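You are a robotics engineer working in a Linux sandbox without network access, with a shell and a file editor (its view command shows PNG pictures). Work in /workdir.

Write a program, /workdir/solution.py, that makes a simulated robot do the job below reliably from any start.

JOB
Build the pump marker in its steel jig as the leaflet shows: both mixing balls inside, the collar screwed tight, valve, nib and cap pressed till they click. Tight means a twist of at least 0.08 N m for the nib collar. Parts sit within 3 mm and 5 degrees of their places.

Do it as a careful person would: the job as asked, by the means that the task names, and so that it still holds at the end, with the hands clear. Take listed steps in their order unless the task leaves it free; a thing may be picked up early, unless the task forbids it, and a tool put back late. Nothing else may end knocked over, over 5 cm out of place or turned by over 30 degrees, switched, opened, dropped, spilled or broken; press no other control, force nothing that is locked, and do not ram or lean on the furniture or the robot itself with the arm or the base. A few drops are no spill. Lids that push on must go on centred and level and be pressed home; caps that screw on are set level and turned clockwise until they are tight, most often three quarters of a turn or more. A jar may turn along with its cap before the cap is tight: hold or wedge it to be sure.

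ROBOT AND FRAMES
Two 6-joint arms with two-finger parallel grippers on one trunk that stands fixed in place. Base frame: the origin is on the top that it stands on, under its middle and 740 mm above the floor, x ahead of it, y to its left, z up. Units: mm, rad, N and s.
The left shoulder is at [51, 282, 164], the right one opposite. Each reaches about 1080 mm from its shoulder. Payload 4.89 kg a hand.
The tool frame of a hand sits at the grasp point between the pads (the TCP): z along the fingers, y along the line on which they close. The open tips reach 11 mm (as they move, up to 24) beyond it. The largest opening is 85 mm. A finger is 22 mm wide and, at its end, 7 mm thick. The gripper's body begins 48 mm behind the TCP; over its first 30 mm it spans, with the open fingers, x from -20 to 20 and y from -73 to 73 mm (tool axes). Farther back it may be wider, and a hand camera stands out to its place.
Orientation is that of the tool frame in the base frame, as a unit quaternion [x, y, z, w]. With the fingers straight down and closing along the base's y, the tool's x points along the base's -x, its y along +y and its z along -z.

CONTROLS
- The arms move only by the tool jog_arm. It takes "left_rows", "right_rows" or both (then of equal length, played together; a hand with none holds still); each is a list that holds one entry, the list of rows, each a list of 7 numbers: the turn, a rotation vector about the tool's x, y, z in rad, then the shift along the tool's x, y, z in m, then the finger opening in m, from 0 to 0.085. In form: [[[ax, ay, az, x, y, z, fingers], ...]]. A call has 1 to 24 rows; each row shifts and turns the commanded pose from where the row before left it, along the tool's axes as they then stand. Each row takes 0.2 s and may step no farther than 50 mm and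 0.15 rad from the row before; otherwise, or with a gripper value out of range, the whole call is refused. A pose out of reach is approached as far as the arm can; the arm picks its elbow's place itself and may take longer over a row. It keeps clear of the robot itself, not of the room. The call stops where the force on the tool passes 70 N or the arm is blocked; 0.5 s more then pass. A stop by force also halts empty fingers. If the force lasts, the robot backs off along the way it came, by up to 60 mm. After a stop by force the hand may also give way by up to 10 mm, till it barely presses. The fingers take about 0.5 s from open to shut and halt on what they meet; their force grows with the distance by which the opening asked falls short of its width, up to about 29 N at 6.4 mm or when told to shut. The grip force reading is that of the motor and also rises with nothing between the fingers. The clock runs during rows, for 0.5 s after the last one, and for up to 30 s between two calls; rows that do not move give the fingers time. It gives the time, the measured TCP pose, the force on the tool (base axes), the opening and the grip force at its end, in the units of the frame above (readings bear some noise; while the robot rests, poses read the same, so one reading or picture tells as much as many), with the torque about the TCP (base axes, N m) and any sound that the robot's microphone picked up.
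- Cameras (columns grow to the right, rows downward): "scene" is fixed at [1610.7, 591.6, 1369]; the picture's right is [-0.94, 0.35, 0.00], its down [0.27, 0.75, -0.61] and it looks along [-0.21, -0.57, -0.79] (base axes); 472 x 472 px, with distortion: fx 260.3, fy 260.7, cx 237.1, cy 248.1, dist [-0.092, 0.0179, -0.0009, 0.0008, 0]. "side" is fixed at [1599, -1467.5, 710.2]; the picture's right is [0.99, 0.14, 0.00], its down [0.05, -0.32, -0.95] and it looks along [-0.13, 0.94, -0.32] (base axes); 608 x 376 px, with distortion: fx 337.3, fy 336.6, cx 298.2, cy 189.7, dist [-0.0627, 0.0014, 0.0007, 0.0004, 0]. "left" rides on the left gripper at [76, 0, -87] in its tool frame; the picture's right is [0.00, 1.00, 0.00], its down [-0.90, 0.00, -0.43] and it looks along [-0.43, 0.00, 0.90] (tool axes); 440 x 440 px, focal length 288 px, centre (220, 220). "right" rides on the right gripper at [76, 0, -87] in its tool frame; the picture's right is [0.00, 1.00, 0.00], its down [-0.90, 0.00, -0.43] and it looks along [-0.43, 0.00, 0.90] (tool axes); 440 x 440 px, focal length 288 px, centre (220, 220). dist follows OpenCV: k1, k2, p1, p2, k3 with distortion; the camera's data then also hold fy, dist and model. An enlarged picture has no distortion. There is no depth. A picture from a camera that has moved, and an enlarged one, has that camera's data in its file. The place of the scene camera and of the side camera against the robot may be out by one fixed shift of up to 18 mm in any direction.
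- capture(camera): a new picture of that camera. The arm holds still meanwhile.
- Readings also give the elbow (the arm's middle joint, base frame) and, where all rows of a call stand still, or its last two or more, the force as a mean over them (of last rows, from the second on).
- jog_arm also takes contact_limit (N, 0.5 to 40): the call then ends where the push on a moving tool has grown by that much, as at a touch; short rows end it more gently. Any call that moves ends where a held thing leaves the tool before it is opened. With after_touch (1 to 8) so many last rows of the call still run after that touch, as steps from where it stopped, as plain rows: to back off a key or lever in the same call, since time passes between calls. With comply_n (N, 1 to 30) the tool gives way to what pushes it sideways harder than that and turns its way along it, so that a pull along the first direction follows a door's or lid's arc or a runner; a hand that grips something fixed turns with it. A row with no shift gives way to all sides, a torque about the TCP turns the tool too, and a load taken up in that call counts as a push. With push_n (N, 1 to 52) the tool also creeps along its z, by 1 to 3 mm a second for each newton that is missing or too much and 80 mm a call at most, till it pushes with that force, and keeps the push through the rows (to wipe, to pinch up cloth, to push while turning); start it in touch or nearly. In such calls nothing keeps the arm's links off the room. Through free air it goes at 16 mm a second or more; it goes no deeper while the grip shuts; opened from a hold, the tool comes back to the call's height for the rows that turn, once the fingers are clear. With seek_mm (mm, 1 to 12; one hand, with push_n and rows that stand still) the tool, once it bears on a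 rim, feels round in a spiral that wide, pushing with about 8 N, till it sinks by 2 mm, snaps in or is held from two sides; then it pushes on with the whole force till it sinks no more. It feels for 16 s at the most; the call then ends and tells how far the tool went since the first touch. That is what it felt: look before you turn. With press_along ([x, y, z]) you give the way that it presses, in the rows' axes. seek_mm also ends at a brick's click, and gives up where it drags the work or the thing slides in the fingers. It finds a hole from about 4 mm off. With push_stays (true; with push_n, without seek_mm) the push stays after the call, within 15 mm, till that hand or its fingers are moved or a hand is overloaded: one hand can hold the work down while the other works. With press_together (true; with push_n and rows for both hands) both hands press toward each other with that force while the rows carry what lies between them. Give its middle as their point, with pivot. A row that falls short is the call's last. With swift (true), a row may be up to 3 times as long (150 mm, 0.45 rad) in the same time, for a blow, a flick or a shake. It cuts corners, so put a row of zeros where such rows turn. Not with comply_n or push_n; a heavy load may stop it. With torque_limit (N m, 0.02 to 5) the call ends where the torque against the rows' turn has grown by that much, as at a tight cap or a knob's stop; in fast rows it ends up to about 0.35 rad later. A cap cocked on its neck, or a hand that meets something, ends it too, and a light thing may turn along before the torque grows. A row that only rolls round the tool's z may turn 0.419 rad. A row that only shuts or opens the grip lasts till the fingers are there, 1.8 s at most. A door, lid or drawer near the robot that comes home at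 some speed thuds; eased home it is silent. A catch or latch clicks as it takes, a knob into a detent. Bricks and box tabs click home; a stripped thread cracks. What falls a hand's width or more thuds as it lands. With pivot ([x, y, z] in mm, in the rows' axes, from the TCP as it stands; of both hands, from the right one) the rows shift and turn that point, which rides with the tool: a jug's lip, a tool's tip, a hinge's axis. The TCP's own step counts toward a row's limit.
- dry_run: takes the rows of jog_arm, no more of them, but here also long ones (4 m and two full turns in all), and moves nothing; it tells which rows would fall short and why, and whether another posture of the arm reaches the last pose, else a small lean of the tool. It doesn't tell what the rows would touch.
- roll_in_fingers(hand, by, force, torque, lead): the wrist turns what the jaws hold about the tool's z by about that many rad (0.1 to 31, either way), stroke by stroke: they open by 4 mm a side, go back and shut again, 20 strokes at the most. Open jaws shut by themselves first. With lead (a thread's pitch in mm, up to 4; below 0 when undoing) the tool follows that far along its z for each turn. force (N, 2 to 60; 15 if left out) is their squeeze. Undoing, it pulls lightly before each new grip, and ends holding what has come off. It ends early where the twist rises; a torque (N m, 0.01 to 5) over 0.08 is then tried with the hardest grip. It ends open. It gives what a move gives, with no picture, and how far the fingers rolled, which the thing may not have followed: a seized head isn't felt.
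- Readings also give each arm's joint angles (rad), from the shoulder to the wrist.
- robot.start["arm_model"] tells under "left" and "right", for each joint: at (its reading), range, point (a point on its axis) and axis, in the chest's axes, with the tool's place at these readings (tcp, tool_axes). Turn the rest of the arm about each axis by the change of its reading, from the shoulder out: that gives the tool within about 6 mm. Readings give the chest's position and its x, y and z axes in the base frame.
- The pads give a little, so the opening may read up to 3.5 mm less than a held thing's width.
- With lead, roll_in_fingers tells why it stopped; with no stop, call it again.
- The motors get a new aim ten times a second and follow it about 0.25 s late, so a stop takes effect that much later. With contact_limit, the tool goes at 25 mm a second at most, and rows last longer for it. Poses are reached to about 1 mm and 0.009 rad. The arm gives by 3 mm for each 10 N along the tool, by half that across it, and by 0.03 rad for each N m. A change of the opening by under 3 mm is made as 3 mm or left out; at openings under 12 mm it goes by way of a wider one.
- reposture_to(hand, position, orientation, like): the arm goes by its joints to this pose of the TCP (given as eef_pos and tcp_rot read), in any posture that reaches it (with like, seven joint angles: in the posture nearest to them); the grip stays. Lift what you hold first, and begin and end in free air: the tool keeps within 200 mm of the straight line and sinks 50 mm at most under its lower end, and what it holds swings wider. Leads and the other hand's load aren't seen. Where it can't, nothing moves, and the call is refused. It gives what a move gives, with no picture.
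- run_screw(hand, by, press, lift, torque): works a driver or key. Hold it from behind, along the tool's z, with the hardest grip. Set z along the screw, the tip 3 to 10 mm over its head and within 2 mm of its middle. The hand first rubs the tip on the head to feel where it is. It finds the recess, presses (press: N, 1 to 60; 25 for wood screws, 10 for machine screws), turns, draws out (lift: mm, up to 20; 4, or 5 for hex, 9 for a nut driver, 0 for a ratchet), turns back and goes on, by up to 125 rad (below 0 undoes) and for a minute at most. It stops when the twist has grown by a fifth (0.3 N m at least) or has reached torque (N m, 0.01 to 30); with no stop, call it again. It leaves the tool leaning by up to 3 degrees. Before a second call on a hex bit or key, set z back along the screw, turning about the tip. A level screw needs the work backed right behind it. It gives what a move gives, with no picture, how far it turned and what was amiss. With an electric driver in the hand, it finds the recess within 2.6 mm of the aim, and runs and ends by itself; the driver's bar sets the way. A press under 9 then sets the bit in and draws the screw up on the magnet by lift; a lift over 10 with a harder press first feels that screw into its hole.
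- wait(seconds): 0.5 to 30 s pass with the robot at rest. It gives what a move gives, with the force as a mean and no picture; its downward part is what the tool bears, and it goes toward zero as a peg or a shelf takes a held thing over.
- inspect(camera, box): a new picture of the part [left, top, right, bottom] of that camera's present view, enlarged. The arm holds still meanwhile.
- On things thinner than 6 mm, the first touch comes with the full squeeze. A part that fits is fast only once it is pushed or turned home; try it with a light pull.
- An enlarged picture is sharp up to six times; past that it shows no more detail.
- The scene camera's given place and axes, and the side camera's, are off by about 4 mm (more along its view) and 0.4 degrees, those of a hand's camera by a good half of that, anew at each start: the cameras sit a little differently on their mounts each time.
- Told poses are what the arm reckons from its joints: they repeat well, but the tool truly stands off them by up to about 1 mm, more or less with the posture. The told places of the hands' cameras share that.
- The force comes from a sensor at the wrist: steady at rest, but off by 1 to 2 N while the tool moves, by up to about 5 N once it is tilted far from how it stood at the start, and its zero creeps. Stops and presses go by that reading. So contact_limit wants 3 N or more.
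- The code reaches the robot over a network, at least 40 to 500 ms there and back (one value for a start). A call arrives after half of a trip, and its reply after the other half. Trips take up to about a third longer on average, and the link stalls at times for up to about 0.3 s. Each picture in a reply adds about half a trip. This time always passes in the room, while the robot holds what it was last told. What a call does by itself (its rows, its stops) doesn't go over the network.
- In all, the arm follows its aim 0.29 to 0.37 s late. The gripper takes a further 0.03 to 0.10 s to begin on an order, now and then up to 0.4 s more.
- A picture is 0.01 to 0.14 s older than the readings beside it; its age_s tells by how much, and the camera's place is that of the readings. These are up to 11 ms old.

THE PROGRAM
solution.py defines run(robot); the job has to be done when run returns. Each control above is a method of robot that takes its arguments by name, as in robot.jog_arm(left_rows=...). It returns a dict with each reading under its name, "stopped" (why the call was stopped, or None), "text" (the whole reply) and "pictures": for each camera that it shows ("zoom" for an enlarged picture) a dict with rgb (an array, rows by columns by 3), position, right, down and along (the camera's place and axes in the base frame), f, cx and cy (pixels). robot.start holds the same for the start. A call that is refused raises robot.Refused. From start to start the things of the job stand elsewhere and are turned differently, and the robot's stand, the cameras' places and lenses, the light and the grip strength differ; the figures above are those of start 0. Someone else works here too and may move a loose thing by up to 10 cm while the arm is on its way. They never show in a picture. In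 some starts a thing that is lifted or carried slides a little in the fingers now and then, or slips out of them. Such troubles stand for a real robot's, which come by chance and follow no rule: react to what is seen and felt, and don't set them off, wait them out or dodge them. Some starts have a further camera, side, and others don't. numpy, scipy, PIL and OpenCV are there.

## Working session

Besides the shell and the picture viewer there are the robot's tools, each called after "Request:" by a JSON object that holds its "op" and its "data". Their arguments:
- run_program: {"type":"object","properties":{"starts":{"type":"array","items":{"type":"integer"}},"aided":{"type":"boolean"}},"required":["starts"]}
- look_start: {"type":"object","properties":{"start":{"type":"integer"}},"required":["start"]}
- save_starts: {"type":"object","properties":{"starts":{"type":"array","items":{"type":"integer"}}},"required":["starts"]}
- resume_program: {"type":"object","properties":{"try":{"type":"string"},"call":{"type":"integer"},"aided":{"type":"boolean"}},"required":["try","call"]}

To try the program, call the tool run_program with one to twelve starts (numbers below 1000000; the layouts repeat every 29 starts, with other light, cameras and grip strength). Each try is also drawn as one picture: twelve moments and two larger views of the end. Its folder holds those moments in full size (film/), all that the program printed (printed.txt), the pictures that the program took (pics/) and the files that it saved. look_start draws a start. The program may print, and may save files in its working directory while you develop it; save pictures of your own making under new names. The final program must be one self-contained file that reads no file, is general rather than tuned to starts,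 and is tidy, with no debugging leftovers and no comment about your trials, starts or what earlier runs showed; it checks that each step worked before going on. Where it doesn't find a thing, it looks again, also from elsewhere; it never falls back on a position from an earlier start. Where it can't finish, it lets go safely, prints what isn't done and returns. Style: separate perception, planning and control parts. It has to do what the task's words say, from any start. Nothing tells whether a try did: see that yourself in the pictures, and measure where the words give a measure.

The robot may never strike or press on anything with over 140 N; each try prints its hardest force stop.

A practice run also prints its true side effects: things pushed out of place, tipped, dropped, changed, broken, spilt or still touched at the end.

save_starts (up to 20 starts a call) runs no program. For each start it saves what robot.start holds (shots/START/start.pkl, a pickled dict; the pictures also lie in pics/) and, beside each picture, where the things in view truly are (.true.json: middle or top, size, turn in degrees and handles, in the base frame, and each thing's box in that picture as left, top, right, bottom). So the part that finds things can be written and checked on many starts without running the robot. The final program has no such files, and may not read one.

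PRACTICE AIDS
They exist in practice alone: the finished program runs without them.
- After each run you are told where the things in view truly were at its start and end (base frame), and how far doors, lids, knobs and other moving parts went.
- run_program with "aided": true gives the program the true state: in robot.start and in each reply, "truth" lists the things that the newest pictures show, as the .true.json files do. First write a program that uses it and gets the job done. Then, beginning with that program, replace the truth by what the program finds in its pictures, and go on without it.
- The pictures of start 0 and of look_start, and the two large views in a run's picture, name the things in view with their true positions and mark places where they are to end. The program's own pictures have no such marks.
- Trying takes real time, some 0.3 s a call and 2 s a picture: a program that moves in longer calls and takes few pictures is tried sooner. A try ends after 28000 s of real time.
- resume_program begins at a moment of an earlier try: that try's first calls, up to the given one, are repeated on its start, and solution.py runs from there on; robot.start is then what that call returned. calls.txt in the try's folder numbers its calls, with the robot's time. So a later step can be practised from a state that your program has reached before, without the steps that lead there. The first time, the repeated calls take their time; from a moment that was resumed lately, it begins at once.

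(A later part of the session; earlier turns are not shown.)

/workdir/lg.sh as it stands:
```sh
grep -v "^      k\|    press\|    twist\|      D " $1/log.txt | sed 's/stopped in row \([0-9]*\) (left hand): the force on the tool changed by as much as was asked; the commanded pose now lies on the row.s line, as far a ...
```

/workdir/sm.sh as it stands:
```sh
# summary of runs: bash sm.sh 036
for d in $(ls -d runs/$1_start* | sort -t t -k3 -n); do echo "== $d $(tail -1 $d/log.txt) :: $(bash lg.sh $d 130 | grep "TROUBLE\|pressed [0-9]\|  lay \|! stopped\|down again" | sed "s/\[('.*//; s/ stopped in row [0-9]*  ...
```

Request:
{"op": "run_program", "data": {"starts": [145,146,147,148,149,150,153,155,160,167,169,173], "aided": true}}

```text
start 145: the program ran to its end; ended at 676 s after 347 calls; force stops 0; side effects: none; picture: runs/052_start145/film.png
truly, at the start (base frame, mm): steel marker jig middle [483.0, -121.0, 15.0], turned -45.0 degrees; marker barrel middle [493.0, 222.0, 58.0], turned 8.0 degrees; mixing ball middle [487.0, 60.0, 14.0], turned -26.0 degrees; pump valve middle [465.0, 108.0, 19.0], turned 4.0 degrees; nib collar middle [388.0, 111.0, 23.0], turned -36.0 degrees; felt nib middle [513.0, 145.0, 16.0], turned 20.0 degrees; pump marker cap middle [400.0, 14.0, 16.0], turned -35.0 degrees; marker parts board middle [456.0, 140.0, 8.0], turned 89.0 degrees; pump marker leaflet middle [200.0, -62.0, 133.0], turned 97.0 degrees
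truly, at the end (base frame, mm): steel marker jig middle [483.0, -121.0, 15.0], turned -45.0 degrees; marker barrel middle [483.0, -121.0, 56.0], turned -47.0 degrees; mixing ball middle [482.0, -116.0, 22.0], turned -159.0 degrees; mixing ball middle [484.0, -126.0, 16.0], turned 177.0 degrees; pump valve middle [483.0, -121.0, 104.0], turned -72.0 degrees; nib collar middle [483.0, -121.0, 114.0], turned 98.0 degrees; felt nib middle [483.0, -121.0, 137.0], turned 43.0 degrees; pump marker cap middle [483.0, -121.0, 135.0], turned 177.0 degrees; pump marker leaflet middle [200.0, -62.0, 133.0], turned 97.0 degrees; marker parts board middle [456.0, 140.0, 8.0], turned 89.0 degrees
The marker is built.

start 146: the program ran to its end; ended at 658 s after 325 calls; force stops 0; side effects: none; picture: runs/052_start146/film.png
truly, at the start (base frame, mm): steel marker jig middle [446.0, 65.0, 15.0], turned 8.0 degrees; marker barrel middle [442.0, 331.0, 58.0], turned 141.0 degrees; mixing ball middle [522.0, 192.0, 6.0], turned 72.0 degrees; mixing ball middle [528.0, 161.0, 6.0], turned -1.0 degrees; pump valve middle [472.0, 156.0, 19.0], turned 15.0 degrees; nib collar middle [389.0, 220.0, 23.0], turned -54.0 degrees; felt nib middle [543.0, 332.0, 8.0], turned 14.0 degrees; pump marker cap middle [378.0, 306.0, 24.0], turned -71.0 degrees; marker parts board middle [440.0, 235.0, 8.0], turned 90.0 degrees; pump marker leaflet middle [220.0, 86.0, 133.0], turned 86.0 degrees
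truly, at the end (base frame, mm): steel marker jig middle [446.0, 65.0, 15.0], turned 8.0 degrees; marker barrel middle [446.0, 65.0, 56.0], turned 126.0 degrees; mixing ball middle [447.0, 60.0, 16.0], turned -15.0 degrees; mixing ball middle [446.0, 70.0, 22.0], turned -146.0 degrees; pump valve middle [446.0, 65.0, 104.0], turned -39.0 degrees; nib collar middle [446.0, 65.0, 114.0], turned 60.0 degrees; pump marker cap middle [446.0, 65.0, 135.0], turned 128.0 degrees; pump marker leaflet middle [220.0, 86.0, 133.0], turned 86.0 degrees; marker parts board middle [440.0, 235.0, 8.0], turned 90.0 degrees
The marker is built.

start 147: the program ran to its end; ended at 762 s after 392 calls; force stops 0; side effects: none; picture: runs/052_start147/film.png
truly, at the start (base frame, mm): steel marker jig middle [397.0, -116.0, 15.0], turned -52.0 degrees; marker barrel middle [337.0, 64.0, 31.0], turned 85.0 degrees; mixing ball middle [448.0, 136.0, 14.0], turned -11.0 degrees; mixing ball middle [432.0, 95.0, 14.0], turned 162.0 degrees; pump valve middle [337.0, 215.0, 12.0], turned 116.0 degrees; nib collar middle [490.0, 155.0, 23.0], turned 167.0 degrees; felt nib middle [506.0, 61.0, 16.0], turned 142.0 degrees; pump marker cap middle [439.0, 223.0, 23.0], turned -164.0 degrees; marker parts board middle [448.0, 141.0, 8.0], turned 97.0 degrees; pump marker leaflet middle [203.0, -80.0, 133.0], turned 88.0 degrees
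truly, at the end (base frame, mm): steel marker jig middle [397.0, -116.0, 15.0], turned -52.0 degrees; marker barrel middle [397.0, -116.0, 56.0], turned 68.0 degrees; pump valve middle [397.0, -116.0, 104.0], turned 51.0 degrees; nib collar middle [397.0, -116.0, 114.0], turned 16.0 degrees; felt nib middle [397.0, -116.0, 137.0], turned 36.0 degrees; pump marker cap middle [397.0, -116.0, 135.0], turned 84.0 degrees; pump marker leaflet middle [203.0, -80.0, 133.0], turned 88.0 degrees; marker parts board middle [448.0, 141.0, 8.0], turned 97.0 degrees
The marker is built.

start 148: the program ran to its end; ended at 642 s after 325 calls; force stops 0; side effects: none; picture: runs/052_start148/film.png
truly, at the start (base frame, mm): steel marker jig middle [477.0, 4.0, 15.0], turned 100.0 degrees; marker barrel middle [441.0, 274.0, 58.0], turned -100.0 degrees; mixing ball middle [515.0, 323.0, 14.0], turned -99.0 degrees; mixing ball middle [357.0, 207.0, 6.0], turned -134.0 degrees; pump valve middle [370.0, 150.0, 19.0], turned 176.0 degrees; nib collar middle [455.0, 159.0, 23.0], turned -83.0 degrees; felt nib middle [394.0, 349.0, 11.0], turned 105.0 degrees; pump marker cap middle [511.0, 402.0, 16.0], turned -146.0 degrees; pump marker leaflet middle [209.0, -56.0, 133.0], turned 99.0 degrees; marker parts board middle [440.0, 235.0, 8.0], turned 90.0 degrees
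truly, at the end (base frame, mm): steel marker jig middle [477.0, 4.0, 15.0], turned 100.0 degrees; marker barrel middle [477.0, 4.0, 56.0], turned -140.0 degrees; mixing ball middle [472.0, 3.0, 22.0], turned 64.0 degrees; pump valve middle [477.0, 4.0, 104.0], turned 81.0 degrees; nib collar middle [477.0, 4.0, 114.0], turned 43.0 degrees; felt nib middle [477.0, 4.0, 137.0], turned 9.0 degrees; pump marker cap middle [477.0, 4.0, 135.0], turned 93.0 degrees; pump marker leaflet middle [209.0, -56.0, 133.0], turned 99.0 degrees; marker parts board middle [440.0, 235.0, 8.0], turned 90.0 degrees
The marker is built.

start 149: the program ran to its end; ended at 807 s after 381 calls; force stops 0; side effects: none; picture: runs/052_start149/film.png
truly, at the start (base frame, mm): steel marker jig middle [423.0, -56.0, 15.0], turned 91.0 degrees; marker barrel middle [358.0, 10.0, 14.0], turned -103.0 degrees; mixing ball middle [428.0, 180.0, 14.0], turned 12.0 degrees; mixing ball middle [565.0, 86.0, 14.0], turned 130.0 degrees; pump valve middle [598.0, 141.0, 12.0], turned -27.0 degrees; nib collar middle [354.0, 109.0, 15.0], turned -16.0 degrees; felt nib middle [487.0, 102.0, 16.0], turned -71.0 degrees; pump marker cap middle [475.0, 222.0, 23.0], turned -26.0 degrees; marker parts board middle [490.0, 135.0, 8.0], turned 90.0 degrees; pump marker leaflet middle [241.0, -26.0, 133.0], turned 91.0 degrees
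truly, at the end (base frame, mm): steel marker jig middle [423.0, -56.0, 15.0], turned 90.0 degrees; marker barrel middle [423.0, -56.0, 56.0], turned 28.0 degrees; mixing ball middle [426.0, -52.0, 22.0], turned -28.0 degrees; mixing ball middle [420.0, -61.0, 16.0], turned 44.0 degrees; pump valve middle [423.0, -56.0, 104.0], turned 115.0 degrees; nib collar middle [423.0, -56.0, 114.0], turned 127.0 degrees; felt nib middle [423.0, -56.0, 137.0], turned 19.0 degrees; pump marker cap middle [423.0, -56.0, 135.0], turned 45.0 degrees; pump marker leaflet middle [241.0, -26.0, 133.0], turned 91.0 degrees; marker parts board middle [490.0, 135.0, 8.0], turned 90.0 degrees
The marker is built.

start 150: the program ran to its end; ended at 1114 s after 669 calls; force stops 0; side effects: none; picture: runs/052_start150/film.png
truly, at the start (base frame, mm): steel marker jig middle [522.0, -71.0, 15.0], turned -168.0 degrees; marker barrel middle [395.0, -12.0, 14.0], turned 164.0 degrees; mixing ball middle [473.0, 167.0, 14.0], turned -17.0 degrees; mixing ball middle [527.0, 152.0, 14.0], turned 75.0 degrees; pump valve middle [403.0, 122.0, 11.0], turned -80.0 degrees; nib collar middle [547.0, 200.0, 23.0], turned -114.0 degrees; felt nib middle [412.0, 249.0, 8.0], turned -30.0 degrees; pump marker cap middle [461.0, 241.0, 22.0], turned 95.0 degrees; marker parts board middle [490.0, 135.0, 8.0], turned 90.0 degrees; pump marker leaflet middle [261.0, -40.0, 133.0], turned 89.0 degrees
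truly, at the end (base frame, mm): steel marker jig middle [522.0, -71.0, 15.0], turned -169.0 degrees; marker barrel middle [522.0, -71.0, 56.0], turned -170.0 degrees; nib collar middle [522.0, -71.0, 114.0], turned 70.0 degrees; felt nib middle [522.0, -71.0, 137.0], turned 57.0 degrees; pump marker cap middle [522.0, -71.0, 135.0], turned 67.0 degrees; pump marker leaflet middle [261.0, -40.0, 133.0], turned 89.0 degrees; marker parts board middle [490.0, 135.0, 8.0], turned 90.0 degrees
The marker is built.

start 153: the program ran to its end; ended at 1431 s after 687 calls; force stops 0; side effects: none; picture: runs/052_start153/film.png
truly, at the start (base frame, mm): steel marker jig middle [489.0, -88.0, 15.0], turned 68.0 degrees; marker barrel middle [332.0, 323.0, 14.0], turned 7.0 degrees; mixing ball middle [461.0, 103.0, 14.0], turned -107.0 degrees; mixing ball middle [437.0, 185.0, 14.0], turned 64.0 degrees; pump valve middle [533.0, 393.0, 11.0], turned -36.0 degrees; nib collar middle [392.0, 50.0, 23.0], turned 28.0 degrees; felt nib middle [352.0, 176.0, 11.0], turned 163.0 degrees; pump marker cap middle [410.0, 115.0, 24.0], turned 127.0 degrees; marker parts board middle [440.0, 135.0, 8.0], turned 90.0 degrees; pump marker leaflet middle [206.0, -43.0, 133.0], turned 86.0 degrees
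truly, at the end (base frame, mm): steel marker jig middle [489.0, -88.0, 15.0], turned 68.0 degrees; marker barrel middle [489.0, -88.0, 56.0], turned 8.0 degrees; mixing ball middle [490.0, -93.0, 22.0], turned 154.0 degrees; mixing ball middle [488.0, -83.0, 16.0], turned -16.0 degrees; pump valve middle [489.0, -88.0, 104.0], turned -73.0 degrees; nib collar middle [489.0, -88.0, 114.0], turned 48.0 degrees; felt nib middle [489.0, -88.0, 137.0], turned 102.0 degrees; pump marker cap middle [489.0, -88.0, 135.0], turned 37.0 degrees; pump marker leaflet middle [206.0, -43.0, 133.0], turned 86.0 degrees; marker parts board middle [440.0, 135.0, 8.0], turned 90.0 degrees
truly, parts that move: first print browser page turns from -55 (shut) to 55 (open) degrees: -44 at the start, -44 to -44 on the way, -44 at the end
The marker is built.

start 155: the program ran to its end; ended at 787 s after 344 calls; force stops 0; side effects: none; picture: runs/052_start155/film.png
truly, at the start (base frame, mm): steel marker jig middle [507.0, -55.0, 15.0], turned 117.0 degrees; marker barrel middle [618.0, 152.0, 14.0], turned 84.0 degrees; mixing ball middle [454.0, 120.0, 14.0], turned -28.0 degrees; mixing ball middle [482.0, 193.0, 14.0], turned 11.0 degrees; pump valve middle [402.0, 289.0, 11.0], turned -88.0 degrees; nib collar middle [387.0, 162.0, 15.0], turned -179.0 degrees; felt nib middle [545.0, 260.0, 16.0], turned 8.0 degrees; pump marker cap middle [372.0, 253.0, 16.0], turned 117.0 degrees; pump marker leaflet middle [258.0, -42.0, 133.0], turned 85.0 degrees; marker parts board middle [483.0, 173.0, 8.0], turned 92.0 degrees
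truly, at the end (base frame, mm): steel marker jig middle [507.0, -55.0, 15.0], turned 117.0 degrees; marker barrel middle [507.0, -55.0, 56.0], turned -124.0 degrees; mixing ball middle [507.0, -60.0, 16.0], turned -149.0 degrees; mixing ball middle [508.0, -50.0, 22.0], turned -20.0 degrees; pump valve middle [507.0, -55.0, 104.0], turned 132.0 degrees; nib collar middle [507.0, -55.0, 114.0], turned -63.0 degrees; felt nib middle [507.0, -55.0, 137.0], turned 14.0 degrees; pump marker cap middle [507.0, -55.0, 135.0], turned -68.0 degrees; pump marker leaflet middle [258.0, -42.0, 133.0], turned 85.0 degrees; marker parts board middle [483.0, 173.0, 8.0], turned 92.0 degrees
The marker is built.

start 160: the program ran to its end; ended at 523 s after 280 calls; force stops 0; side effects: mk valve on the floor; picture: runs/052_start160/film.png
truly, at the start (base frame, mm): steel marker jig middle [477.0, -107.0, 15.0], turned 65.0 degrees; marker barrel middle [481.0, 240.0, 58.0], turned -102.0 degrees; pump valve middle [544.0, 102.0, 11.0], turned -100.0 degrees; nib collar middle [398.0, 53.0, 23.0], turned -76.0 degrees; felt nib middle [477.0, 295.0, 8.0], turned 52.0 degrees; pump marker cap middle [468.0, 66.0, 23.0], turned 98.0 degrees; marker parts board middle [436.0, 147.0, 8.0], turned 100.0 degrees; pump marker leaflet middle [189.0, -85.0, 133.0], turned 93.0 degrees
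truly, at the end (base frame, mm): steel marker jig middle [477.0, -107.0, 15.0], turned 65.0 degrees; marker barrel middle [477.0, -107.0, 56.0], turned -175.0 degrees; nib collar middle [398.0, 53.0, 23.0], turned -76.0 degrees; felt nib middle [477.0, 295.0, 8.0], turned 52.0 degrees; pump marker cap middle [468.0, 66.0, 24.0], turned 98.0 degrees; pump marker leaflet middle [189.0, -85.0, 133.0], turned 93.0 degrees
Stopped, because the valve is not to be seen. Not done: valve pressed in, collar screwed tight, nib pressed in, cap pressed on.

start 167: the program ran to its end; ended at 713 s after 348 calls; force stops 0; side effects: none; picture: runs/052_start167/film.png
truly, at the start (base frame, mm): steel marker jig middle [475.0, 27.0, 15.0], turned -89.0 degrees; marker barrel middle [342.0, 36.0, 14.0], turned 63.0 degrees; mixing ball middle [524.0, 211.0, 6.0], turned -119.0 degrees; mixing ball middle [371.0, 255.0, 14.0], turned -79.0 degrees; pump valve middle [369.0, 216.0, 19.0], turned -99.0 degrees; nib collar middle [447.0, 172.0, 23.0], turned -66.0 degrees; felt nib middle [403.0, 262.0, 16.0], turned -176.0 degrees; pump marker cap middle [536.0, 295.0, 16.0], turned 31.0 degrees; marker parts board middle [440.0, 185.0, 8.0], turned 90.0 degrees; pump marker leaflet middle [193.0, -32.0, 133.0], turned 86.0 degrees
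truly, at the end (base frame, mm): steel marker jig middle [475.0, 27.0, 15.0], turned -89.0 degrees; marker barrel middle [475.0, 27.0, 56.0], turned -149.0 degrees; mixing ball middle [473.0, 31.0, 16.0], turned 132.0 degrees; mixing ball middle [478.0, 22.0, 22.0], turned 170.0 degrees; pump valve middle [475.0, 27.0, 104.0], turned -170.0 degrees; nib collar middle [475.0, 27.0, 114.0], turned 106.0 degrees; felt nib middle [475.0, 27.0, 137.0], turned 5.0 degrees; pump marker cap middle [475.0, 27.0, 135.0], turned 53.0 degrees; marker parts board middle [440.0, 185.0, 8.0], turned 90.0 degrees; pump marker leaflet middle [193.0, -32.0, 133.0], turned 86.0 degrees
The marker is built.

start 169: the program ran to its end; ended at 731 s after 361 calls; force stops 0; side effects: none; picture: runs/052_start169/film.png
truly, at the start (base frame, mm): steel marker jig middle [443.0, 1.0, 15.0], turned -152.0 degrees; marker barrel middle [371.0, 171.0, 58.0], turned 1.0 degrees; mixing ball middle [351.0, 274.0, 6.0], turned -138.0 degrees; mixing ball middle [526.0, 318.0, 6.0], turned 172.0 degrees; pump valve middle [428.0, 348.0, 11.0], turned 4.0 degrees; nib collar middle [491.0, 196.0, 23.0], turned 88.0 degrees; felt nib middle [527.0, 265.0, 8.0], turned -91.0 degrees; pump marker cap middle [404.0, 289.0, 24.0], turned 16.0 degrees; marker parts board middle [440.0, 235.0, 8.0], turned 90.0 degrees; pump marker leaflet middle [194.0, 41.0, 133.0], turned 88.0 degrees
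truly, at the end (base frame, mm): steel marker jig middle [443.0, 1.0, 15.0], turned -152.0 degrees; marker barrel middle [443.0, 1.0, 56.0], turned -34.0 degrees; pump valve middle [443.0, 1.0, 104.0], turned -61.0 degrees; nib collar middle [443.0, 1.0, 114.0], turned 175.0 degrees; felt nib middle [443.0, 1.0, 137.0], turned -51.0 degrees; pump marker cap middle [443.0, 1.0, 135.0], turned 58.0 degrees; pump marker leaflet middle [194.0, 41.0, 133.0], turned 88.0 degrees; marker parts board middle [440.0, 235.0, 8.0], turned 90.0 degrees
The marker is built.

start 173: the program ran to its end; ended at 578 s after 281 calls; force stops 0; side effects: none; picture: runs/052_start173/film.png
truly, at the start (base frame, mm): steel marker jig middle [384.0, -82.0, 15.0], turned -155.0 degrees; marker barrel middle [323.0, 77.0, 34.0], turned -73.0 degrees; mixing ball middle [506.0, 285.0, 14.0], turned -19.0 degrees; pump valve middle [455.0, 103.0, 19.0], turned 58.0 degrees; nib collar middle [401.0, 201.0, 23.0], turned -137.0 degrees; felt nib middle [455.0, 142.0, 16.0], turned -125.0 degrees; pump marker cap middle [400.0, 250.0, 32.0], turned 90.0 degrees; marker parts board middle [440.0, 185.0, 8.0], turned 90.0 degrees; pump marker leaflet middle [198.0, -2.0, 133.0], turned 89.0 degrees
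truly, at the end (base frame, mm): steel marker jig middle [384.0, -82.0, 15.0], turned -155.0 degrees; marker barrel middle [384.0, -82.0, 56.0], turned 25.0 degrees; mixing ball middle [384.0, -81.0, 16.0], turned -98.0 degrees; pump valve middle [455.0, 103.0, 19.0], turned 58.0 degrees; nib collar middle [401.0, 201.0, 23.0], turned -137.0 degrees; felt nib middle [455.0, 142.0, 16.0], turned -125.0 degrees; pump marker cap middle [400.0, 250.0, 32.0], turned 90.0 degrees; pump marker leaflet middle [198.0, -2.0, 133.0], turned 89.0 degrees; marker parts board middle [440.0, 185.0, 8.0], turned 90.0 degrees
Stopped, because the ball is not to be seen. Not done: second ball in the barrel, valve pressed in, collar screwed tight, nib pressed in, cap pressed on.
```

```bash
cd /workdir && bash sm.sh 052
```

```text
== runs/052_start145 END 676.2 1017 :: P93.04 snap 17.2|P120.44 snap 18.4|P109.94 snap 20.4|
== runs/052_start146 END 658.2 924 :: P93.34 snap 18.6|P120.84 snap 17.5|P110.54 snap 15.9|
== runs/052_start147 END 761.9 1056 :: lay|    ! the held thing left the tool|TROUBLE the valve slipped out of the fingers |P93.44 snap 17.7|again 98.13|P121.04 snap 14.8|P110.74 snap 14.6|
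== runs/052_start148 END 641.5 921 :: again 7.88|P93.04 snap 11.7|P120.44 snap 18.1|again 112.28|P110.14 snap 15.7|
== runs/052_start149 END 807.3 1100 :: lay|again 6.98|lay|P93.14 snap 12.0|P120.54 snap 14.9|again 112.0|P109.84 snap 20.0|
== runs/052_start150 END 1114.4 1623 :: again 6.52|P93.34 snap 14.9|again 103.64|again 106.88|again 108.14|TROUBLE the collar does not go into its place |lay|again 104.27|again 108.68|lay|P120.64 snap 18.8|    ! the held thing left the tool|TROUBLE the cap slipped out of the fingers |again 137.11|again 112.16|P110.64 snap 20.6|
== runs/052_start153 END 1430.6 1802 :: lay|again 27.14|again 27.06|again 26.9|TROUBLE the barrel does not go into its place |lay|again 26.71|again 26.92|again 26.87|TROUBLE the barrel does not go into its place |lay|again 26.91|again 27.58|again 27.21|TROUBLE the barrel does not go into its place |lay|    ! the held thing left the tool|P92.74 snap 14.7|TROUBLE the nib sits badly in the fingers |lay|P120.24 snap 17.9|P109.64 snap 20.8|
== runs/052_start155 END 786.3 1077 :: P93.04 snap 14.7|P120.64 snap 19.4|P110.14 snap 27.8|
== runs/052_start160 END 522.7 690 ::     ! the held thing left the tool|TROUBLE the valve slipped out of the fingers |TROUBLE the valve is not to be seen |TROUBLE the valve is not to be seen |TROUBLE the valve is not to be seen |
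== runs/052_start167 END 713.0 998 :: P93.14 snap 12.6|P120.24 snap 17.8|P109.94 snap 15.8|
== runs/052_start169 END 731.4 1030 :: P93.14 snap 23.5|TROUBLE the nib is no longer where it was |P120.94 snap 18.8|again 112.09|P110.14 snap 19.6|
== runs/052_start173 END 578.1 750 ::     ! the held thing left the tool|TROUBLE the ball slipped out of the fingers |TROUBLE the ball is not to be seen |TROUBLE the ball is not to be seen |TROUBLE the ball is not to be seen |
```

```bash
cd /workdir && bash lg.sh runs/052_start160 420 | grep -v "fit \|others" | tail -22; echo; bash lg.sh runs/052_start173 420 | grep -v "fit \|others" | tail -32
```

```text
  take valve [558.71, 105.16, 25.88] [-0.84, -0.18, -0.51] [-0.5, -0.11, 0.86] 24.2 42.2 False
   track [1.01, -0.22, 0.0] 0.66 0.65
   track [0.24, 0.16, 0.0] 0.67 0.65
   track [-0.23, 0.33, 0.0] 0.67 0.65
  watch [0.06, -0.07, 0.04] 0.02 0.44
    ! stopped in row 7 (left hand): the held thing left the tool; the commanded pose is now the measured one ['heard: thud'] [552.4, 75.7, 139.6] [-1.3, 2.0, -3.6] 0.0
    ! None ['heard: thud, thud'] [552.3, 75.8, 139.5] [-1.0, 2.2, -3.5] 0.0
TROUBLE the valve slipped out of the fingers [('jig', [477.0, -107.0, 15.0], 0), ('barrel', [477.0, -107.0, 56.0], 0), ('ball', [473.0, -110.0, 16.0], 48), ('valve', [767.0, 67.0, -729.0], 180), ('collar', [398.0, 53.0, 23.0], 100), ('nib', [477.0, 295.0, 8.0], 90), ('cap', [468.0, 66.0, 24.0], 90), ('board', [436.0, 147.0, 8.0], 0), ('leaflet', [189.0, -85.0, 133.0], 0)]
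  watch [2.64, -0.06, -1.81] 0.25 0.46
 survey 9 [('board', [435.0, 145.0, 0.0], 0.84), ('leaflet', [282.0, -77.0, 0.0], 0.93), ('jig', [476.0, -108.0, 15.0], 0.0), ('barrel', [476.0, -108.0, 56.0], 0.53), ('cap', [467.0, 65.0, 24.0], 0.54), ('collar', [397.0, 53.0, 23.0], 0.45), ('nib', [476.0, 294.0, 9.0], 0.72)]
 survey 15 [('board', [435.0, 146.0, 0.0], 0.84), ('leaflet', [282.0, -88.0, 0.0], 0.94), ('jig', [476.0, -108.0, 15.0], 0.0), ('barrel', [476.0, -108.0, 56.0], 0.53), ('cap', [466.0, 65.0, 23.0], 0.51), ('collar', [397.0, 53.0, 23.0], 0.42), ('nib', [476.0, 295.0, 7.0], 0.58)]
 survey 23 [('board', [435.0, 146.0, 0.0], 0.84), ('leaflet', [282.0, -79.0, 0.0], 0.94), ('jig', [476.0, -108.0, 15.0], 0.0), ('barrel', [476.0, -108.0, 56.0], 0.53), ('cap', [466.0, 65.0, 23.0], 0.51), ('collar', [397.0, 53.0, 23.0], 0.42), ('nib', [476.0, 295.0, 9.0], 0.61)]
TROUBLE the valve is not to be seen 
 survey 9 [('board', [435.0, 145.0, 0.0], 0.85), ('leaflet', [282.0, -78.0, 0.0], 0.92), ('jig', [476.0, -108.0, 15.0], 0.0), ('barrel', [476.0, -108.0, 56.0], 0.53), ('cap', [466.0, 65.0, 24.0], 0.54), ('collar', [397.0, 53.0, 23.0], 0.42), ('nib', [476.0, 294.0, 9.0], 0.67)]
 survey 15 [('board', [435.0, 146.0, 0.0], 0.84), ('leaflet', [282.0, -79.0, 0.0], 0.94), ('jig', [476.0, -108.0, 15.0], 0.0), ('barrel', [476.0, -108.0, 56.0], 0.53), ('cap', [466.0, 65.0, 24.0], 0.49), ('collar', [397.0, 53.0, 23.0], 0.38), ('nib', [476.0, 295.0, 9.0], 0.59)]
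 survey 23 [('board', [435.0, 146.0, 0.0], 0.84), ('leaflet', [282.0, -79.0, 0.0], 0.95), ('jig', [476.0, -108.0, 15.0], 0.0), ('barrel', [476.0, -108.0, 56.0], 0.53), ('cap', [466.0, 65.0, 24.0], 0.49), ('collar', [397.0, 53.0, 23.0], 0.38), ('nib', [476.0, 295.0, 9.0], 0.6)]
TROUBLE the valve is not to be seen 
 survey 9 [('board', [435.0, 146.0, 0.0], 0.85), ('leaflet', [282.0, -78.0, 0.0], 0.92), ('jig', [476.0, -108.0, 15.0], 0.0), ('barrel', [476.0, -108.0, 56.0], 0.53), ('cap', [466.0, 65.0, 24.0], 0.54), ('collar', [397.0, 53.0, 23.0], 0.45), ('nib', [476.0, 295.0, 9.0], 0.66)]
 survey 15 [('board', [435.0, 146.0, 0.0], 0.84), ('leaflet', [282.0, -79.0, 0.0], 0.94), ('jig', [476.0, -108.0, 15.0], 0.0), ('barrel', [476.0, -108.0, 56.0], 0.53), ('cap', [467.0, 65.0, 23.0], 0.49), ('collar', [397.0, 53.0, 23.0], 0.38), ('nib', [476.0, 295.0, 7.0], 0.59)]
 survey 23 [('board', [435.0, 146.0, 0.0], 0.84), ('leaflet', [282.0, -79.0, 0.0], 0.94), ('jig', [476.0, -108.0, 15.0], 0.0), ('barrel', [476.0, -108.0, 56.0], 0.53), ('cap', [467.0, 65.0, 23.0], 0.49), ('collar', [397.0, 53.0, 23.0], 0.38), ('nib', [476.0, 295.0, 9.0], 0.61)]
TROUBLE the valve is not to be seen 
END 522.7 690

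   down False [0.07, 0.56, 104.96] [0.0, 0.4, 0.9] [([384.0, -81.0, 111.0], 1, 'est', [384.0, -80.9, 111.0])]
    ! None ['heard: thud'] [384.2, -81.8, 130.0] [0.1, 0.5, 1.0] 30.0
   glints [1.9199999570846558] [0.96]
  ball heard: thud 1
STEP second ball in the barrel 192.4 270
 survey 9 [('board', [440.0, 186.0, 0.0], 0.82), ('leaflet', [293.0, -2.0, 0.0], 0.93), ('jig', [384.0, -81.0, 15.0], 0.0), ('barrel', [384.0, -81.0, 56.0], 0.54), ('cap', [400.0, 250.0, 32.0], 0.59), ('valve', [455.0, 104.0, 19.0], 0.53), ('collar', [401.0, 202.0, 23.0], 0.53), ('nib', [455.0, 143.0, 17.0], 0.76)]
 survey 15 [('board', [440.0, 186.0, 0.0], 0.84), ('leaflet', [293.0, -2.0, 0.0], 0.93), ('jig', [384.0, -81.0, 15.0], 0.0), ('barrel', [384.0, -81.0, 56.0], 0.54), ('cap', [400.0, 251.0, 32.0], 0.58), ('valve', [455.0, 104.0, 19.0], 0.57), ('collar', [401.0, 202.0, 23.0], 0.5), ('nib', [455.0, 143.0, 17.0], 0.74), ('ball', [190.0, 232.0, 6.0], 0.4)]
 close ball 3 [189.89, 232.28, 6.0] -> [192.36, 233.46, 7.35] [-0.0, 0.0, 1.0] 0.4 0.4
  take ball [202.11, 243.2, 24.0] [-0.61, -0.61, -0.5] [-0.35, -0.35, 0.87] 12.0 24.0 True
   track [-0.26, -0.35, 0.0] 0.56 0.4
   track [-0.37, -0.09, 0.0] 0.66 0.4
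  watch [0.0, -0.06, 0.05] 0.02 0.55
    ! stopped in row 10 (left hand): the held thing left the tool; the commanded pose is now the measured one [] [282.0, 267.7, 63.6] [1.4, 0.7, 0.9] 0.0
TROUBLE the ball slipped out of the fingers [('jig', [384.0, -82.0, 15.0], 0), ('barrel', [384.0, -82.0, 56.0], 0), ('valve', [455.0, 103.0, 19.0], 0), ('collar', [401.0, 201.0, 23.0], 100), ('nib', [455.0, 142.0, 16.0], 90), ('cap', [400.0, 250.0, 32.0], 0), ('board', [440.0, 185.0, 8.0], 0), ('leaflet', [198.0, -2.0, 133.0], 0), ('label', [257.0, 495.0, -155.0], 0), ('feeder', [219.0, 495.0, -192.0], 0), ('box', [2
  watch [-1.53, 0.87, -7.58] 0.03 0.51
   glints [1.9500000476837158] [0.91]
 survey 9 [('board', [440.0, 186.0, 0.0], 0.83), ('leaflet', [293.0, -2.0, 0.0], 0.93), ('jig', [384.0, -81.0, 15.0], 0.0), ('barrel', [384.0, -81.0, 56.0], 0.54), ('cap', [400.0, 250.0, 32.0], 0.61), ('valve', [455.0, 104.0, 19.0], 0.52), ('collar', [401.0, 202.0, 23.0], 0.52), ('nib', [455.0, 143.0, 17.0], 0.75)]
 survey 15 [('board', [440.0, 186.0, 0.0], 0.84), ('leaflet', [293.0, -2.0, 0.0], 0.93), ('jig', [384.0, -81.0, 15.0], 0.0), ('barrel', [384.0, -81.0, 56.0], 0.54), ('cap', [400.0, 250.0, 32.0], 0.58), ('valve', [455.0, 104.0, 19.0], 0.56), ('collar', [401.0, 202.0, 23.0], 0.48), ('nib', [455.0, 143.0, 17.0], 0.7)]
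 survey 23 [('board', [440.0, 186.0, 0.0], 0.84), ('leaflet', [293.0, -2.0, 0.0], 0.93), ('jig', [384.0, -81.0, 15.0], 0.0), ('barrel', [384.0, -81.0, 56.0], 0.54), ('cap', [400.0, 250.0, 32.0], 0.61), ('valve', [455.0, 104.0, 19.0], 0.56), ('collar', [401.0, 202.0, 23.0], 0.48), ('nib', [455.0, 143.0, 17.0], 0.7)]
   glints [1.9500000476837158] [0.71]
TROUBLE the ball is not to be seen [('jig', [384.0, -82.0, 15.0], 0), ('barrel', [384.0, -82.0, 56.0], 0), ('valve', [455.0, 103.0, 19.0], 0), ('collar', [401.0, 201.0, 23.0], 100), ('nib', [455.0, 142.0, 16.0], 90), ('cap', [400.0, 250.0, 32.0], 0), ('leaflet', [198.0, -2.0, 133.0], 0), ('board', [440.0, 185.0, 8.0], 0)]
 survey 9 [('board', [440.0, 186.0, 0.0], 0.83), ('leaflet', [293.0, -2.0, 0.0], 0.93), ('jig', [384.0, -81.0, 15.0], 0.0), ('barrel', [384.0, -81.0, 56.0], 0.54), ('cap', [400.0, 250.0, 32.0], 0.59), ('valve', [455.0, 104.0, 19.0], 0.53), ('collar', [401.0, 202.0, 23.0], 0.52), ('nib', [455.0, 143.0, 17.0], 0.74)]
 survey 15 [('board', [440.0, 186.0, 0.0], 0.84), ('leaflet', [293.0, -2.0, 0.0], 0.93), ('jig', [384.0, -81.0, 15.0], 0.0), ('barrel', [384.0, -81.0, 56.0], 0.54), ('cap', [400.0, 250.0, 32.0], 0.58), ('valve', [455.0, 104.0, 19.0], 0.54), ('collar', [401.0, 202.0, 23.0], 0.47), ('nib', [455.0, 143.0, 17.0], 0.7)]
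 survey 23 [('board', [440.0, 186.0, 0.0], 0.84), ('leaflet', [293.0, -2.0, 0.0], 0.93), ('jig', [384.0, -81.0, 15.0], 0.0), ('barrel', [384.0, -81.0, 56.0], 0.54), ('cap', [400.0, 250.0, 32.0], 0.59), ('valve', [455.0, 104.0, 19.0], 0.54), ('collar', [401.0, 202.0, 23.0], 0.47), ('nib', [455.0, 143.0, 17.0], 0.7)]
   glints [1.9500000476837158] [0.66]
TROUBLE the ball is not to be seen [('jig', [384.0, -82.0, 15.0], 0), ('barrel', [384.0, -82.0, 56.0], 0), ('valve', [455.0, 103.0, 19.0], 0), ('collar', [401.0, 201.0, 23.0], 100), ('nib', [455.0, 142.0, 16.0], 90), ('cap', [400.0, 250.0, 32.0], 0), ('leaflet', [198.0, -2.0, 133.0], 0), ('board', [440.0, 185.0, 8.0], 0)]
 survey 9 [('board', [440.0, 186.0, 0.0], 0.83), ('leaflet', [293.0, -2.0, 0.0], 0.93), ('jig', [384.0, -81.0, 15.0], 0.0), ('barrel', [384.0, -81.0, 56.0], 0.54), ('cap', [400.0, 250.0, 32.0], 0.6), ('valve', [455.0, 104.0, 19.0], 0.53), ('collar', [401.0, 202.0, 23.0], 0.52), ('nib', [455.0, 143.0, 17.0], 0.72)]
 survey 15 [('board', [440.0, 186.0, 0.0], 0.84), ('leaflet', [293.0, -2.0, 0.0], 0.93), ('jig', [384.0, -81.0, 15.0], 0.0), ('barrel', [384.0, -81.0, 56.0], 0.54), ('cap', [400.0, 250.0, 32.0], 0.59), ('valve', [455.0, 104.0, 19.0], 0.56), ('collar', [401.0, 202.0, 23.0], 0.48), ('nib', [455.0, 143.0, 16.0], 0.68)]
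 survey 23 [('board', [440.0, 186.0, 0.0], 0.84), ('leaflet', [293.0, -2.0, 0.0], 0.93), ('jig', [384.0, -81.0, 15.0], 0.0), ('barrel', [384.0, -81.0, 56.0], 0.54), ('cap', [400.0, 250.0, 32.0], 0.6), ('valve', [455.0, 104.0, 19.0], 0.56), ('collar', [401.0, 202.0, 23.0], 0.48), ('nib', [455.0, 143.0, 16.0], 0.68)]
   glints [1.9199999570846558] [0.84]
TROUBLE the ball is not to be seen [('jig', [384.0, -82.0, 15.0], 0), ('barrel', [384.0, -82.0, 56.0], 0), ('valve', [455.0, 103.0, 19.0], 0), ('collar', [401.0, 201.0, 23.0], 100), ('nib', [455.0, 142.0, 16.0], 90), ('cap', [400.0, 250.0, 32.0], 0), ('leaflet', [198.0, -2.0, 133.0], 0), ('board', [440.0, 185.0, 8.0], 0)]
END 578.1 750
```

```bash
cd /workdir && bash lg.sh runs/052_start153 220 | grep -v "others\|track" | head -50; 
```

```text
 survey 9 [('board', [439.0, 136.0, 0.0], 0.77), ('leaflet', [297.0, -57.0, 0.0], 0.93), ('jig', [489.0, -86.0, 15.0], 0.0), ('barrel', [331.0, 325.0, 15.0], 0.61), ('cap', [410.0, 117.0, 24.0], 0.58), ('valve', [531.0, 
 calib 6 [-2.23, -1.12, 0.46] [-4.85, 0.1, 2.33] [489.47, -88.02, 15.0] 0.63
 survey 9 [('board', [440.0, 135.0, 0.0], 0.8), ('leaflet', [298.0, -45.0, 0.0], 0.92), ('jig', [489.0, -88.0, 15.0], 0.0), ('barrel', [332.0, 323.0, 15.0], 0.6), ('cap', [411.0, 115.0, 25.0], 0.61), ('valve', [533.0, 39
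STEP barrel in the jig 52.6 97
 close barrel 3 [332.46, 322.57, 15.02] -> [332.39, 322.79, 14.25] [-0.13, 0.99, -0.01] 0.73 0.73
  take barrel [332.33, 323.22, 29.99] [0.0, -0.01, -1.0] [0.13, -0.99, 0.01] 28.3 46.3 False
  lay [455.81, 299.6, 30.31] [0.0, -0.01, -1.0]
    ! touch [] [455.7, 298.8, 30.6] [1.2, -0.7, 0.6] 27.5
 close barrel 3 [454.9, 298.74, 14.74] -> [455.72, 298.26, 14.49] [1.0, -0.0, -0.01] 0.69 0.69
  take barrel [464.5, 298.24, 28.11] [-0.72, 0.0, -0.7] [-0.7, 0.0, 0.72] 28.3 46.3 False
  watch [0.86, 0.94, -4.3] 0.04 0.64
     fit barrel [-0.9, 0.42, 0.54] [-0.08, -0.42, -0.18] off [0.4, 0.23, -0.63] [0.02, -0.03, -0.18] [0.5, 0.49, 0.67, 0.58] 268 843
     fit barrel [-0.5, 0.19, 0.27] [-0.34, -1.48, 0.29] off [0.21, 0.54, -0.25] [-0.02, -0.05, 0.07] [0.23, 0.17, 0.69, 0.59] -54 879
   line [-0.18, -1.03] 69.74 [-0.04, 0.34] [([489.0, -89.0, 119.0], 0, 'est', [489.7, -88.5, 119.2])]
     fit barrel [-0.64, 0.49, 0.62] [-0.09, -0.07, -0.2] off [-0.22, 0.01, -0.71] [0.05, 0.05, -0.13] [0.45, 0.49, 0.66, 0.62] 246 655
     fit barrel [0.34, 0.21, 0.12] [-0.51, 3.56, 0.27] off [-0.46, 0.36, -0.32] [0.02, 0.04, 0.11] [0.34, 0.14, 0.64, 0.62] -29 660
   line [0.52, -0.73] 36.44 [-0.08, 0.42] [([489.0, -88.0, 86.0], 0, 'est', [490.1, -88.1, 85.9])]
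    ! touch [] [480.8, -77.0, 85.5] [1.4, 0.1, 0.5] 27.5
   down True [-0.47, 0.5, 27.3] [1.4, 0.1, 0.5] [([489.0, -88.0, 77.0], 0, 'est', [489.1, -87.6, 76.8])]
   pushed 27.14 [1.2, -0.1, 0.8]
    ! touch [] [480.8, -76.8, 85.3] [1.4, -0.1, 0.9] 27.5
   down again 27.14 [1.4, -0.1, 0.9]
  watch [-0.01, -0.03, 0.01] 0.01 0.54
     fit barrel [-0.54, 0.23, 0.48] [0.02, 0.3, -0.21] off [-0.09, -0.02, -0.61] [0.05, -0.04, -0.12] [0.51, 0.5, 0.67, 0.58] 276 852
     fit barrel [0.05, 0.08, 0.16] [-0.12, 2.63, 0.08] off [-0.33, 0.36, -0.13] [0.01, 0.0, 0.1] [0.33, 0.13, 0.67, 0.58] -42 861
   line [0.76, -1.16] 69.52 [0.36, 0.14] [([490.0, -89.0, 119.0], 0, 'est', [490.6, -88.8, 119.0])]
     fit barrel [-0.31, 0.51, 0.62] [-0.03, 0.08, -0.23] off [0.22, 0.17, -0.58] [0.03, 0.08, -0.13] [0.46, 0.49, 0.66, 0.61] 247 650
     fit barrel [0.3, 0.2, -0.42] [-0.35, 0.22, 0.24] off [0.06, 0.4, -0.32] [-0.02, 0.07, 0.02] [0.21, 0.23, 0.69, 0.63] -29 662
   line [0.48, -0.79] 36.16 [0.33, 0.18] [([490.0, -89.0, 86.0], 0, 'est', [490.5, -88.3, 85.7])]
     fit barrel [-0.36, 0.46, 0.64] [-0.0, 0.08, -0.22] off [-0.02, -0.0, -0.61] [0.03, 0.05, -0.14] [0.47, 0.49, 0.66, 0.61] 252 647
     fit barrel [-0.63, 0.46, 2.36] [0.05, 6.24, -0.21] off [-0.03, 0.02, -0.59] [0.02, 0.05, -0.13] [0.46, 0.49, 0.66, 0.61] 250 651
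   line [0.51, -0.8] 36.16 [0.32, 0.2] [([490.0, -89.0, 86.0], 0, 'est', [490.5, -88.3, 85.7])]
     fit barrel [-0.74, 0.08, 0.2] [0.07, -0.02, -0.22] off [-0.22, -0.11, -0.43] [0.04, 0.08, -0.08] [0.47, 0.5, 0.65, 0.62] 260 641
     fit barrel [0.02, -0.01, 0.27] [-0.07, 3.18, 0.01] off [-0.43, 0.17, -0.12] [0.0, 0.09, 0.06] [0.37, 0.12, 0.65, 0.62] -34 652
   line [1.34, 0.32] 36.19 [0.01, -0.21] [([490.0, -88.0, 86.0], 0, 'est', [490.9, -87.6, 85.7])]
     fit barrel [-0.28, 0.46, 0.4] [-0.02, 0.05, -0.23] off [0.11, 0.24, -0.53] [0.01, 0.05, -0.16] [0.47, 0.49, 0.65, 0.62] 249 643
     fit barrel [0.15, 0.19, 0.21] [-0.45, 3.37, 0.22] off [-0.11, 0.59, -0.14] [-0.03, 0.03, 0.09] [0.39, 0.15, 0.64, 0.62] -7 658
   line [0.73, -0.53] 36.0 [0.04, -0.24] [([490.0, -89.0, 86.0], 0, 'est', [490.4, -88.2, 85.5])]
     fit barrel [-0.62, 0.28, 0.67] [-0.04, -0.04, -0.28] off [-0.15, -0.23, -0.59] [0.04, 0.09, -0.11] [0.47, 0.5, 0.65, 0.62] 258 649
     fit barrel [0.37, 0.05, -0.3] [-0.29, 0.31, 0.27] off [-0.32, 0.01, -0.34] [-0.0, 0.07, 0.03] [0.22, 0.24, 0.69, 0.62] -22 649
   line [1.42, -0.33] 35.83 [-0.08, 0.5] [([490.0, -88.0, 86.0], 1, 'est', [490.8, -87.6, 85.3])]
    ! touch [] [481.3, -77.2, 85.5] [2.4, 0.2, 0.7] 27.5
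   down True [-0.24, -0.3, 27.32] [2.4, 0.2, 0.7] [([489.0, -88.0, 77.0], 0, 'est', [489.4, -88.0, 76.8])]
   pushed 27.05 [1.0, -0.7, 0.8]
    ! touch [] [480.8, -76.3, 85.1] [1.9, -1.2, 1.3] 27.5
   down again 27.06 [1.9, -1.2, 1.3]
  watch [-0.03, -0.07, -0.03] 0.0 0.55
     fit barrel [-0.61, 0.21, 0.71] [0.11, 0.19, -0.29] off [0.16, -0.05, -0.69] [0.01, -0.02, -0.15] [0.5, 0.5, 0.67, 0.58] 271 848
     fit barrel [-0.67, 0.22, 2.56] [0.16, 6.58, -0.29] off [0.14, -0.03, -0.66] [0.0, -0.02, -0.13] [0.5, 0.5, 0.67, 0.58] 268 851
   line [0.13, -0.25] 69.27 [0.69, -0.05] [([489.0, -88.0, 119.0], 1, 'est', [490.4, -88.1, 118.8])]
```

```bash
cd /workdir && for d in runs/03[6-9]* runs/04[0-7]* runs/05[02]*; do [ -f $d/log.txt ] && python3 - $d <<'E'
import sys,re
L=open(sys.argv[1]+'/log.txt').read().splitlines()
take=None
for i,l in enumerate(L):
    if l.startswith('  take'): take=l
    if 'left the tool' in l:
        pos=re.findall(r'\[([-\d., ]+)\]',l)[0]
        t=[x for x in L[i:i+4] if x.startswith('TROUBLE')]
        name=take.split()[1]
        where=re.findall(r"\('%s', (\[[^]]*\]), (\d+)\)"%name,t[0]) if t else None
        nxt=[x for x in L[i:] if x.startswith(' close '+name)]
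        v=re.findall(r'\[([-\d., ]+)\]',take)
        print(sys.argv[1][5:],name,'from',[round(float(a)) for a in v[0].split(',')],'z',v[1],'w',take.split(']')[-1].split()[0],'at',pos,re.findall(r'row (\d+)',l),'->',where or (nxt and re.findall(r'\[([-\d., ]+)\]',nxt[0])[1]))
E
done; grep -c "  take" runs/036*/log.txt runs/037*/log.txt runs/038*/log.txt runs/047*/log.txt runs/05[02]*/log.txt | awk -F: '{s+=$2} END {print s, NR}'
```

```text
036_start0 barrel from [493, 222, 94] z -0.0, 0.0, -1.0 w 28.3 at 492.3, 222.5, 153.5 ['4'] -> [('[494.0, 223.0, 58.0]', '0')]
036_start0 collar from [388, 111, 34] z -0.81, -0.09, -0.58 w 31.7 at 421.1, 70.9, 166.1 ['7'] -> [('[337.0, 89.0, 15.0]', '100')]
036_start1 barrel from [442, 331, 94] z -0.0, -0.0, -1.0 w 28.3 at 464.9, 170.4, 159.3 ['11'] -> [('[397.0, 172.0, 22.0]', '91')]
038_start20 collar from [392, 200, 39] z -0.22, 0.6, -0.77 w 31.7 at 392.6, 200.4, 99.2 ['4'] -> [('[394.0, 216.0, 23.0]', '100')]
038_start26 collar from [581, 130, 33] z 0.4, -0.03, -0.91 w 31.7 at 581.0, 129.8, 92.6 ['4'] -> [('[577.0, 133.0, 18.0]', '85')]
038_start26 collar from [584, 133, 33] z 0.42, -0.03, -0.9 w 31.7 at 572.6, 95.4, 181.9 ['6'] -> [('[494.0, 133.0, 23.0]', '100')]
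038_start27 collar from [462, 173, 44] z -0.05, -0.0, -1.0 w 31.7 at 462.3, 173.3, 104.9 ['4'] -> [('[445.0, 172.0, 21.0]', '117')]
038_start27 collar from [456, 180, 44] z 0.4, -0.5, -0.77 w 31.7 at 483.3, 35.1, 132.7 ['16'] -> [('[430.0, 47.0, 23.0]', '0')]
047_start16 collar from [623, 232, 38] z -0.34, -0.18, -0.92 w 31.7 at 563.0, 122.6, 106.3 ['11'] -> [('[523.0, 176.0, 31.0]', '180')]
047_start16 collar from [578, 286, 26] z -0.81, 0.0, -0.58 w 31.7 at 579.9, 87.1, 120.5 ['18'] -> [('[546.0, 75.0, 23.0]', '100')]
047_start16 collar from [543, 72, 41] z -0.52, 0.43, -0.74 w 31.7 at 521.4, 6.8, 148.2 ['15'] -> [('[499.0, 72.0, 31.0]', '180')]
050_start7 nib from [560, 289, 33] z 0.58, -0.37, -0.73 w 16 at 429.3, 229.9, 349.9 ['22'] -> [('[392.0, 235.0, 8.0]', '90')]
052_start147 valve from [574, -26, 28] z -0.48, 0.0, -0.88 w 14.9 at 487.4, -109.4, 128.2 ['11'] -> [('[534.0, -175.0, 12.0]', '74')]
052_start150 cap from [460, 250, 38] z 0.33, -0.49, -0.81 w 30.8 at 521.4, 175.7, 258.0 ['15'] -> [('[497.0, 153.0, 24.0]', '90')]
052_start153 barrel from [463, 299, 28] z -0.72, 0.0, -0.7 w 28.3 at 546.9, 104.6, 136.6 ['12'] -> 628.98, 94.31, 14.42
052_start160 valve from [559, 105, 26] z -0.84, -0.18, -0.51 w 24.2 at 552.4, 75.7, 139.6 ['7'] -> [('[767.0, 67.0, -729.0]', '180')]
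052_start173 ball from [202, 243, 24] z -0.61, -0.61, -0.5 w 12.0 at 282.0, 267.7, 63.6 ['10'] -> []
392 49
```

View /workdir/runs/052_start173/film.png

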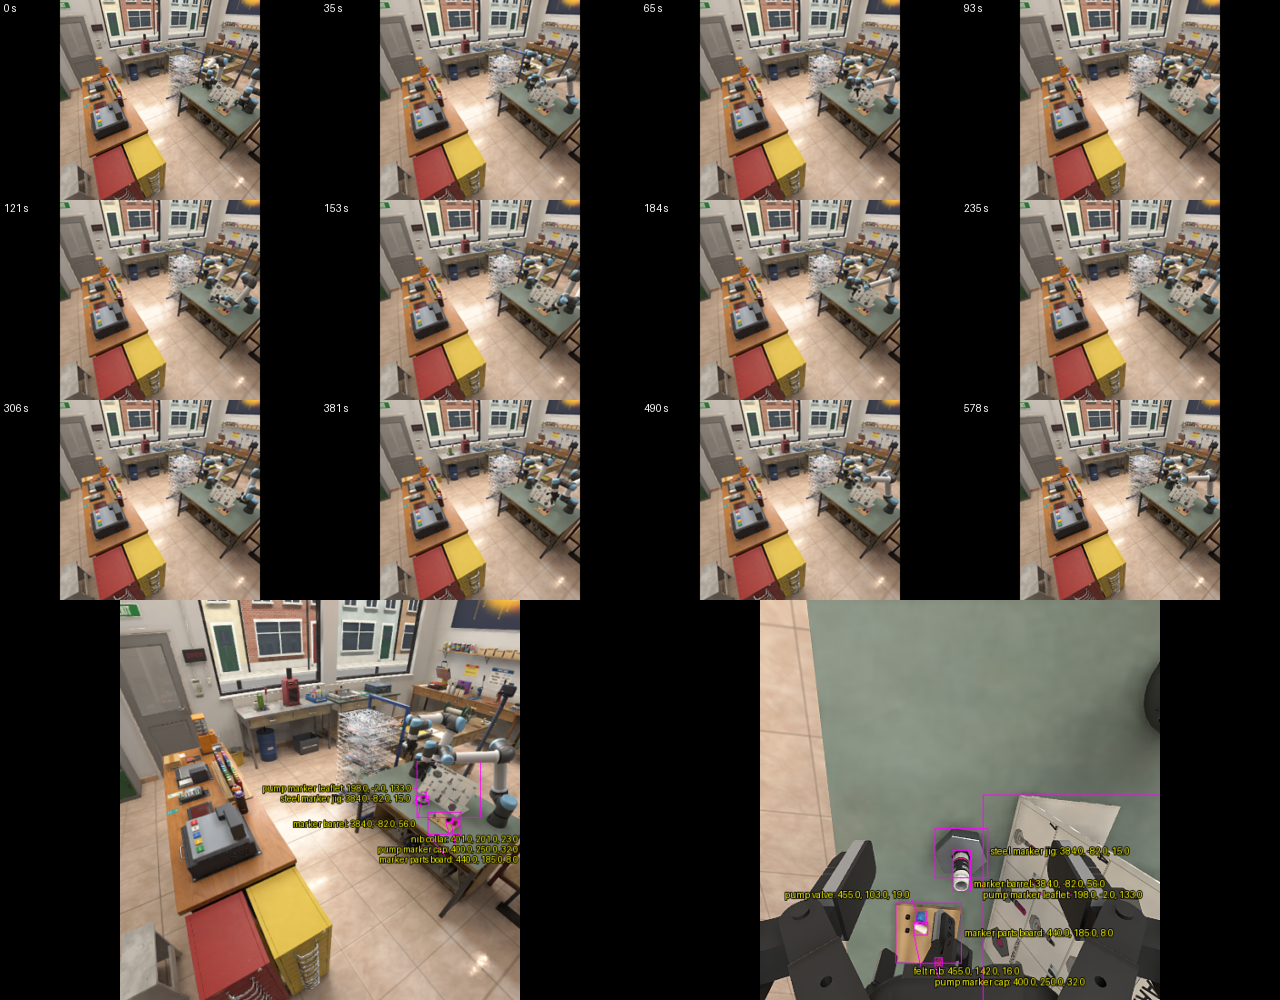

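```bash
cd /workdir && grep -n "left the tool" runs/052_start173/calls.txt | cut -c1-200; sed -n 95,112p runs/052_start173/calls.txt | cut -c1-150; ls runs/052_start173/pics | head -3; ls runs/052_start173/pics | wc -l
```

```text
95 197.8 s jog_arm
96 198.1 s inspect
97 198.4 s inspect
98 200.4 s jog_arm
99 200.6 s inspect
100 200.9 s inspect
101 203.5 s jog_arm
102 203.7 s inspect
103 204.1 s inspect
104 206.2 s jog_arm
105 206.3 s inspect
106 206.7 s inspect
107 212.7 s jog_arm
108 214.5 s jog_arm
109 214.8 s capture
110 223.2 s jog_arm
111 223.5 s inspect
112 223.8 s inspect
000_left.json
000_left.png
000_right.json
284
```

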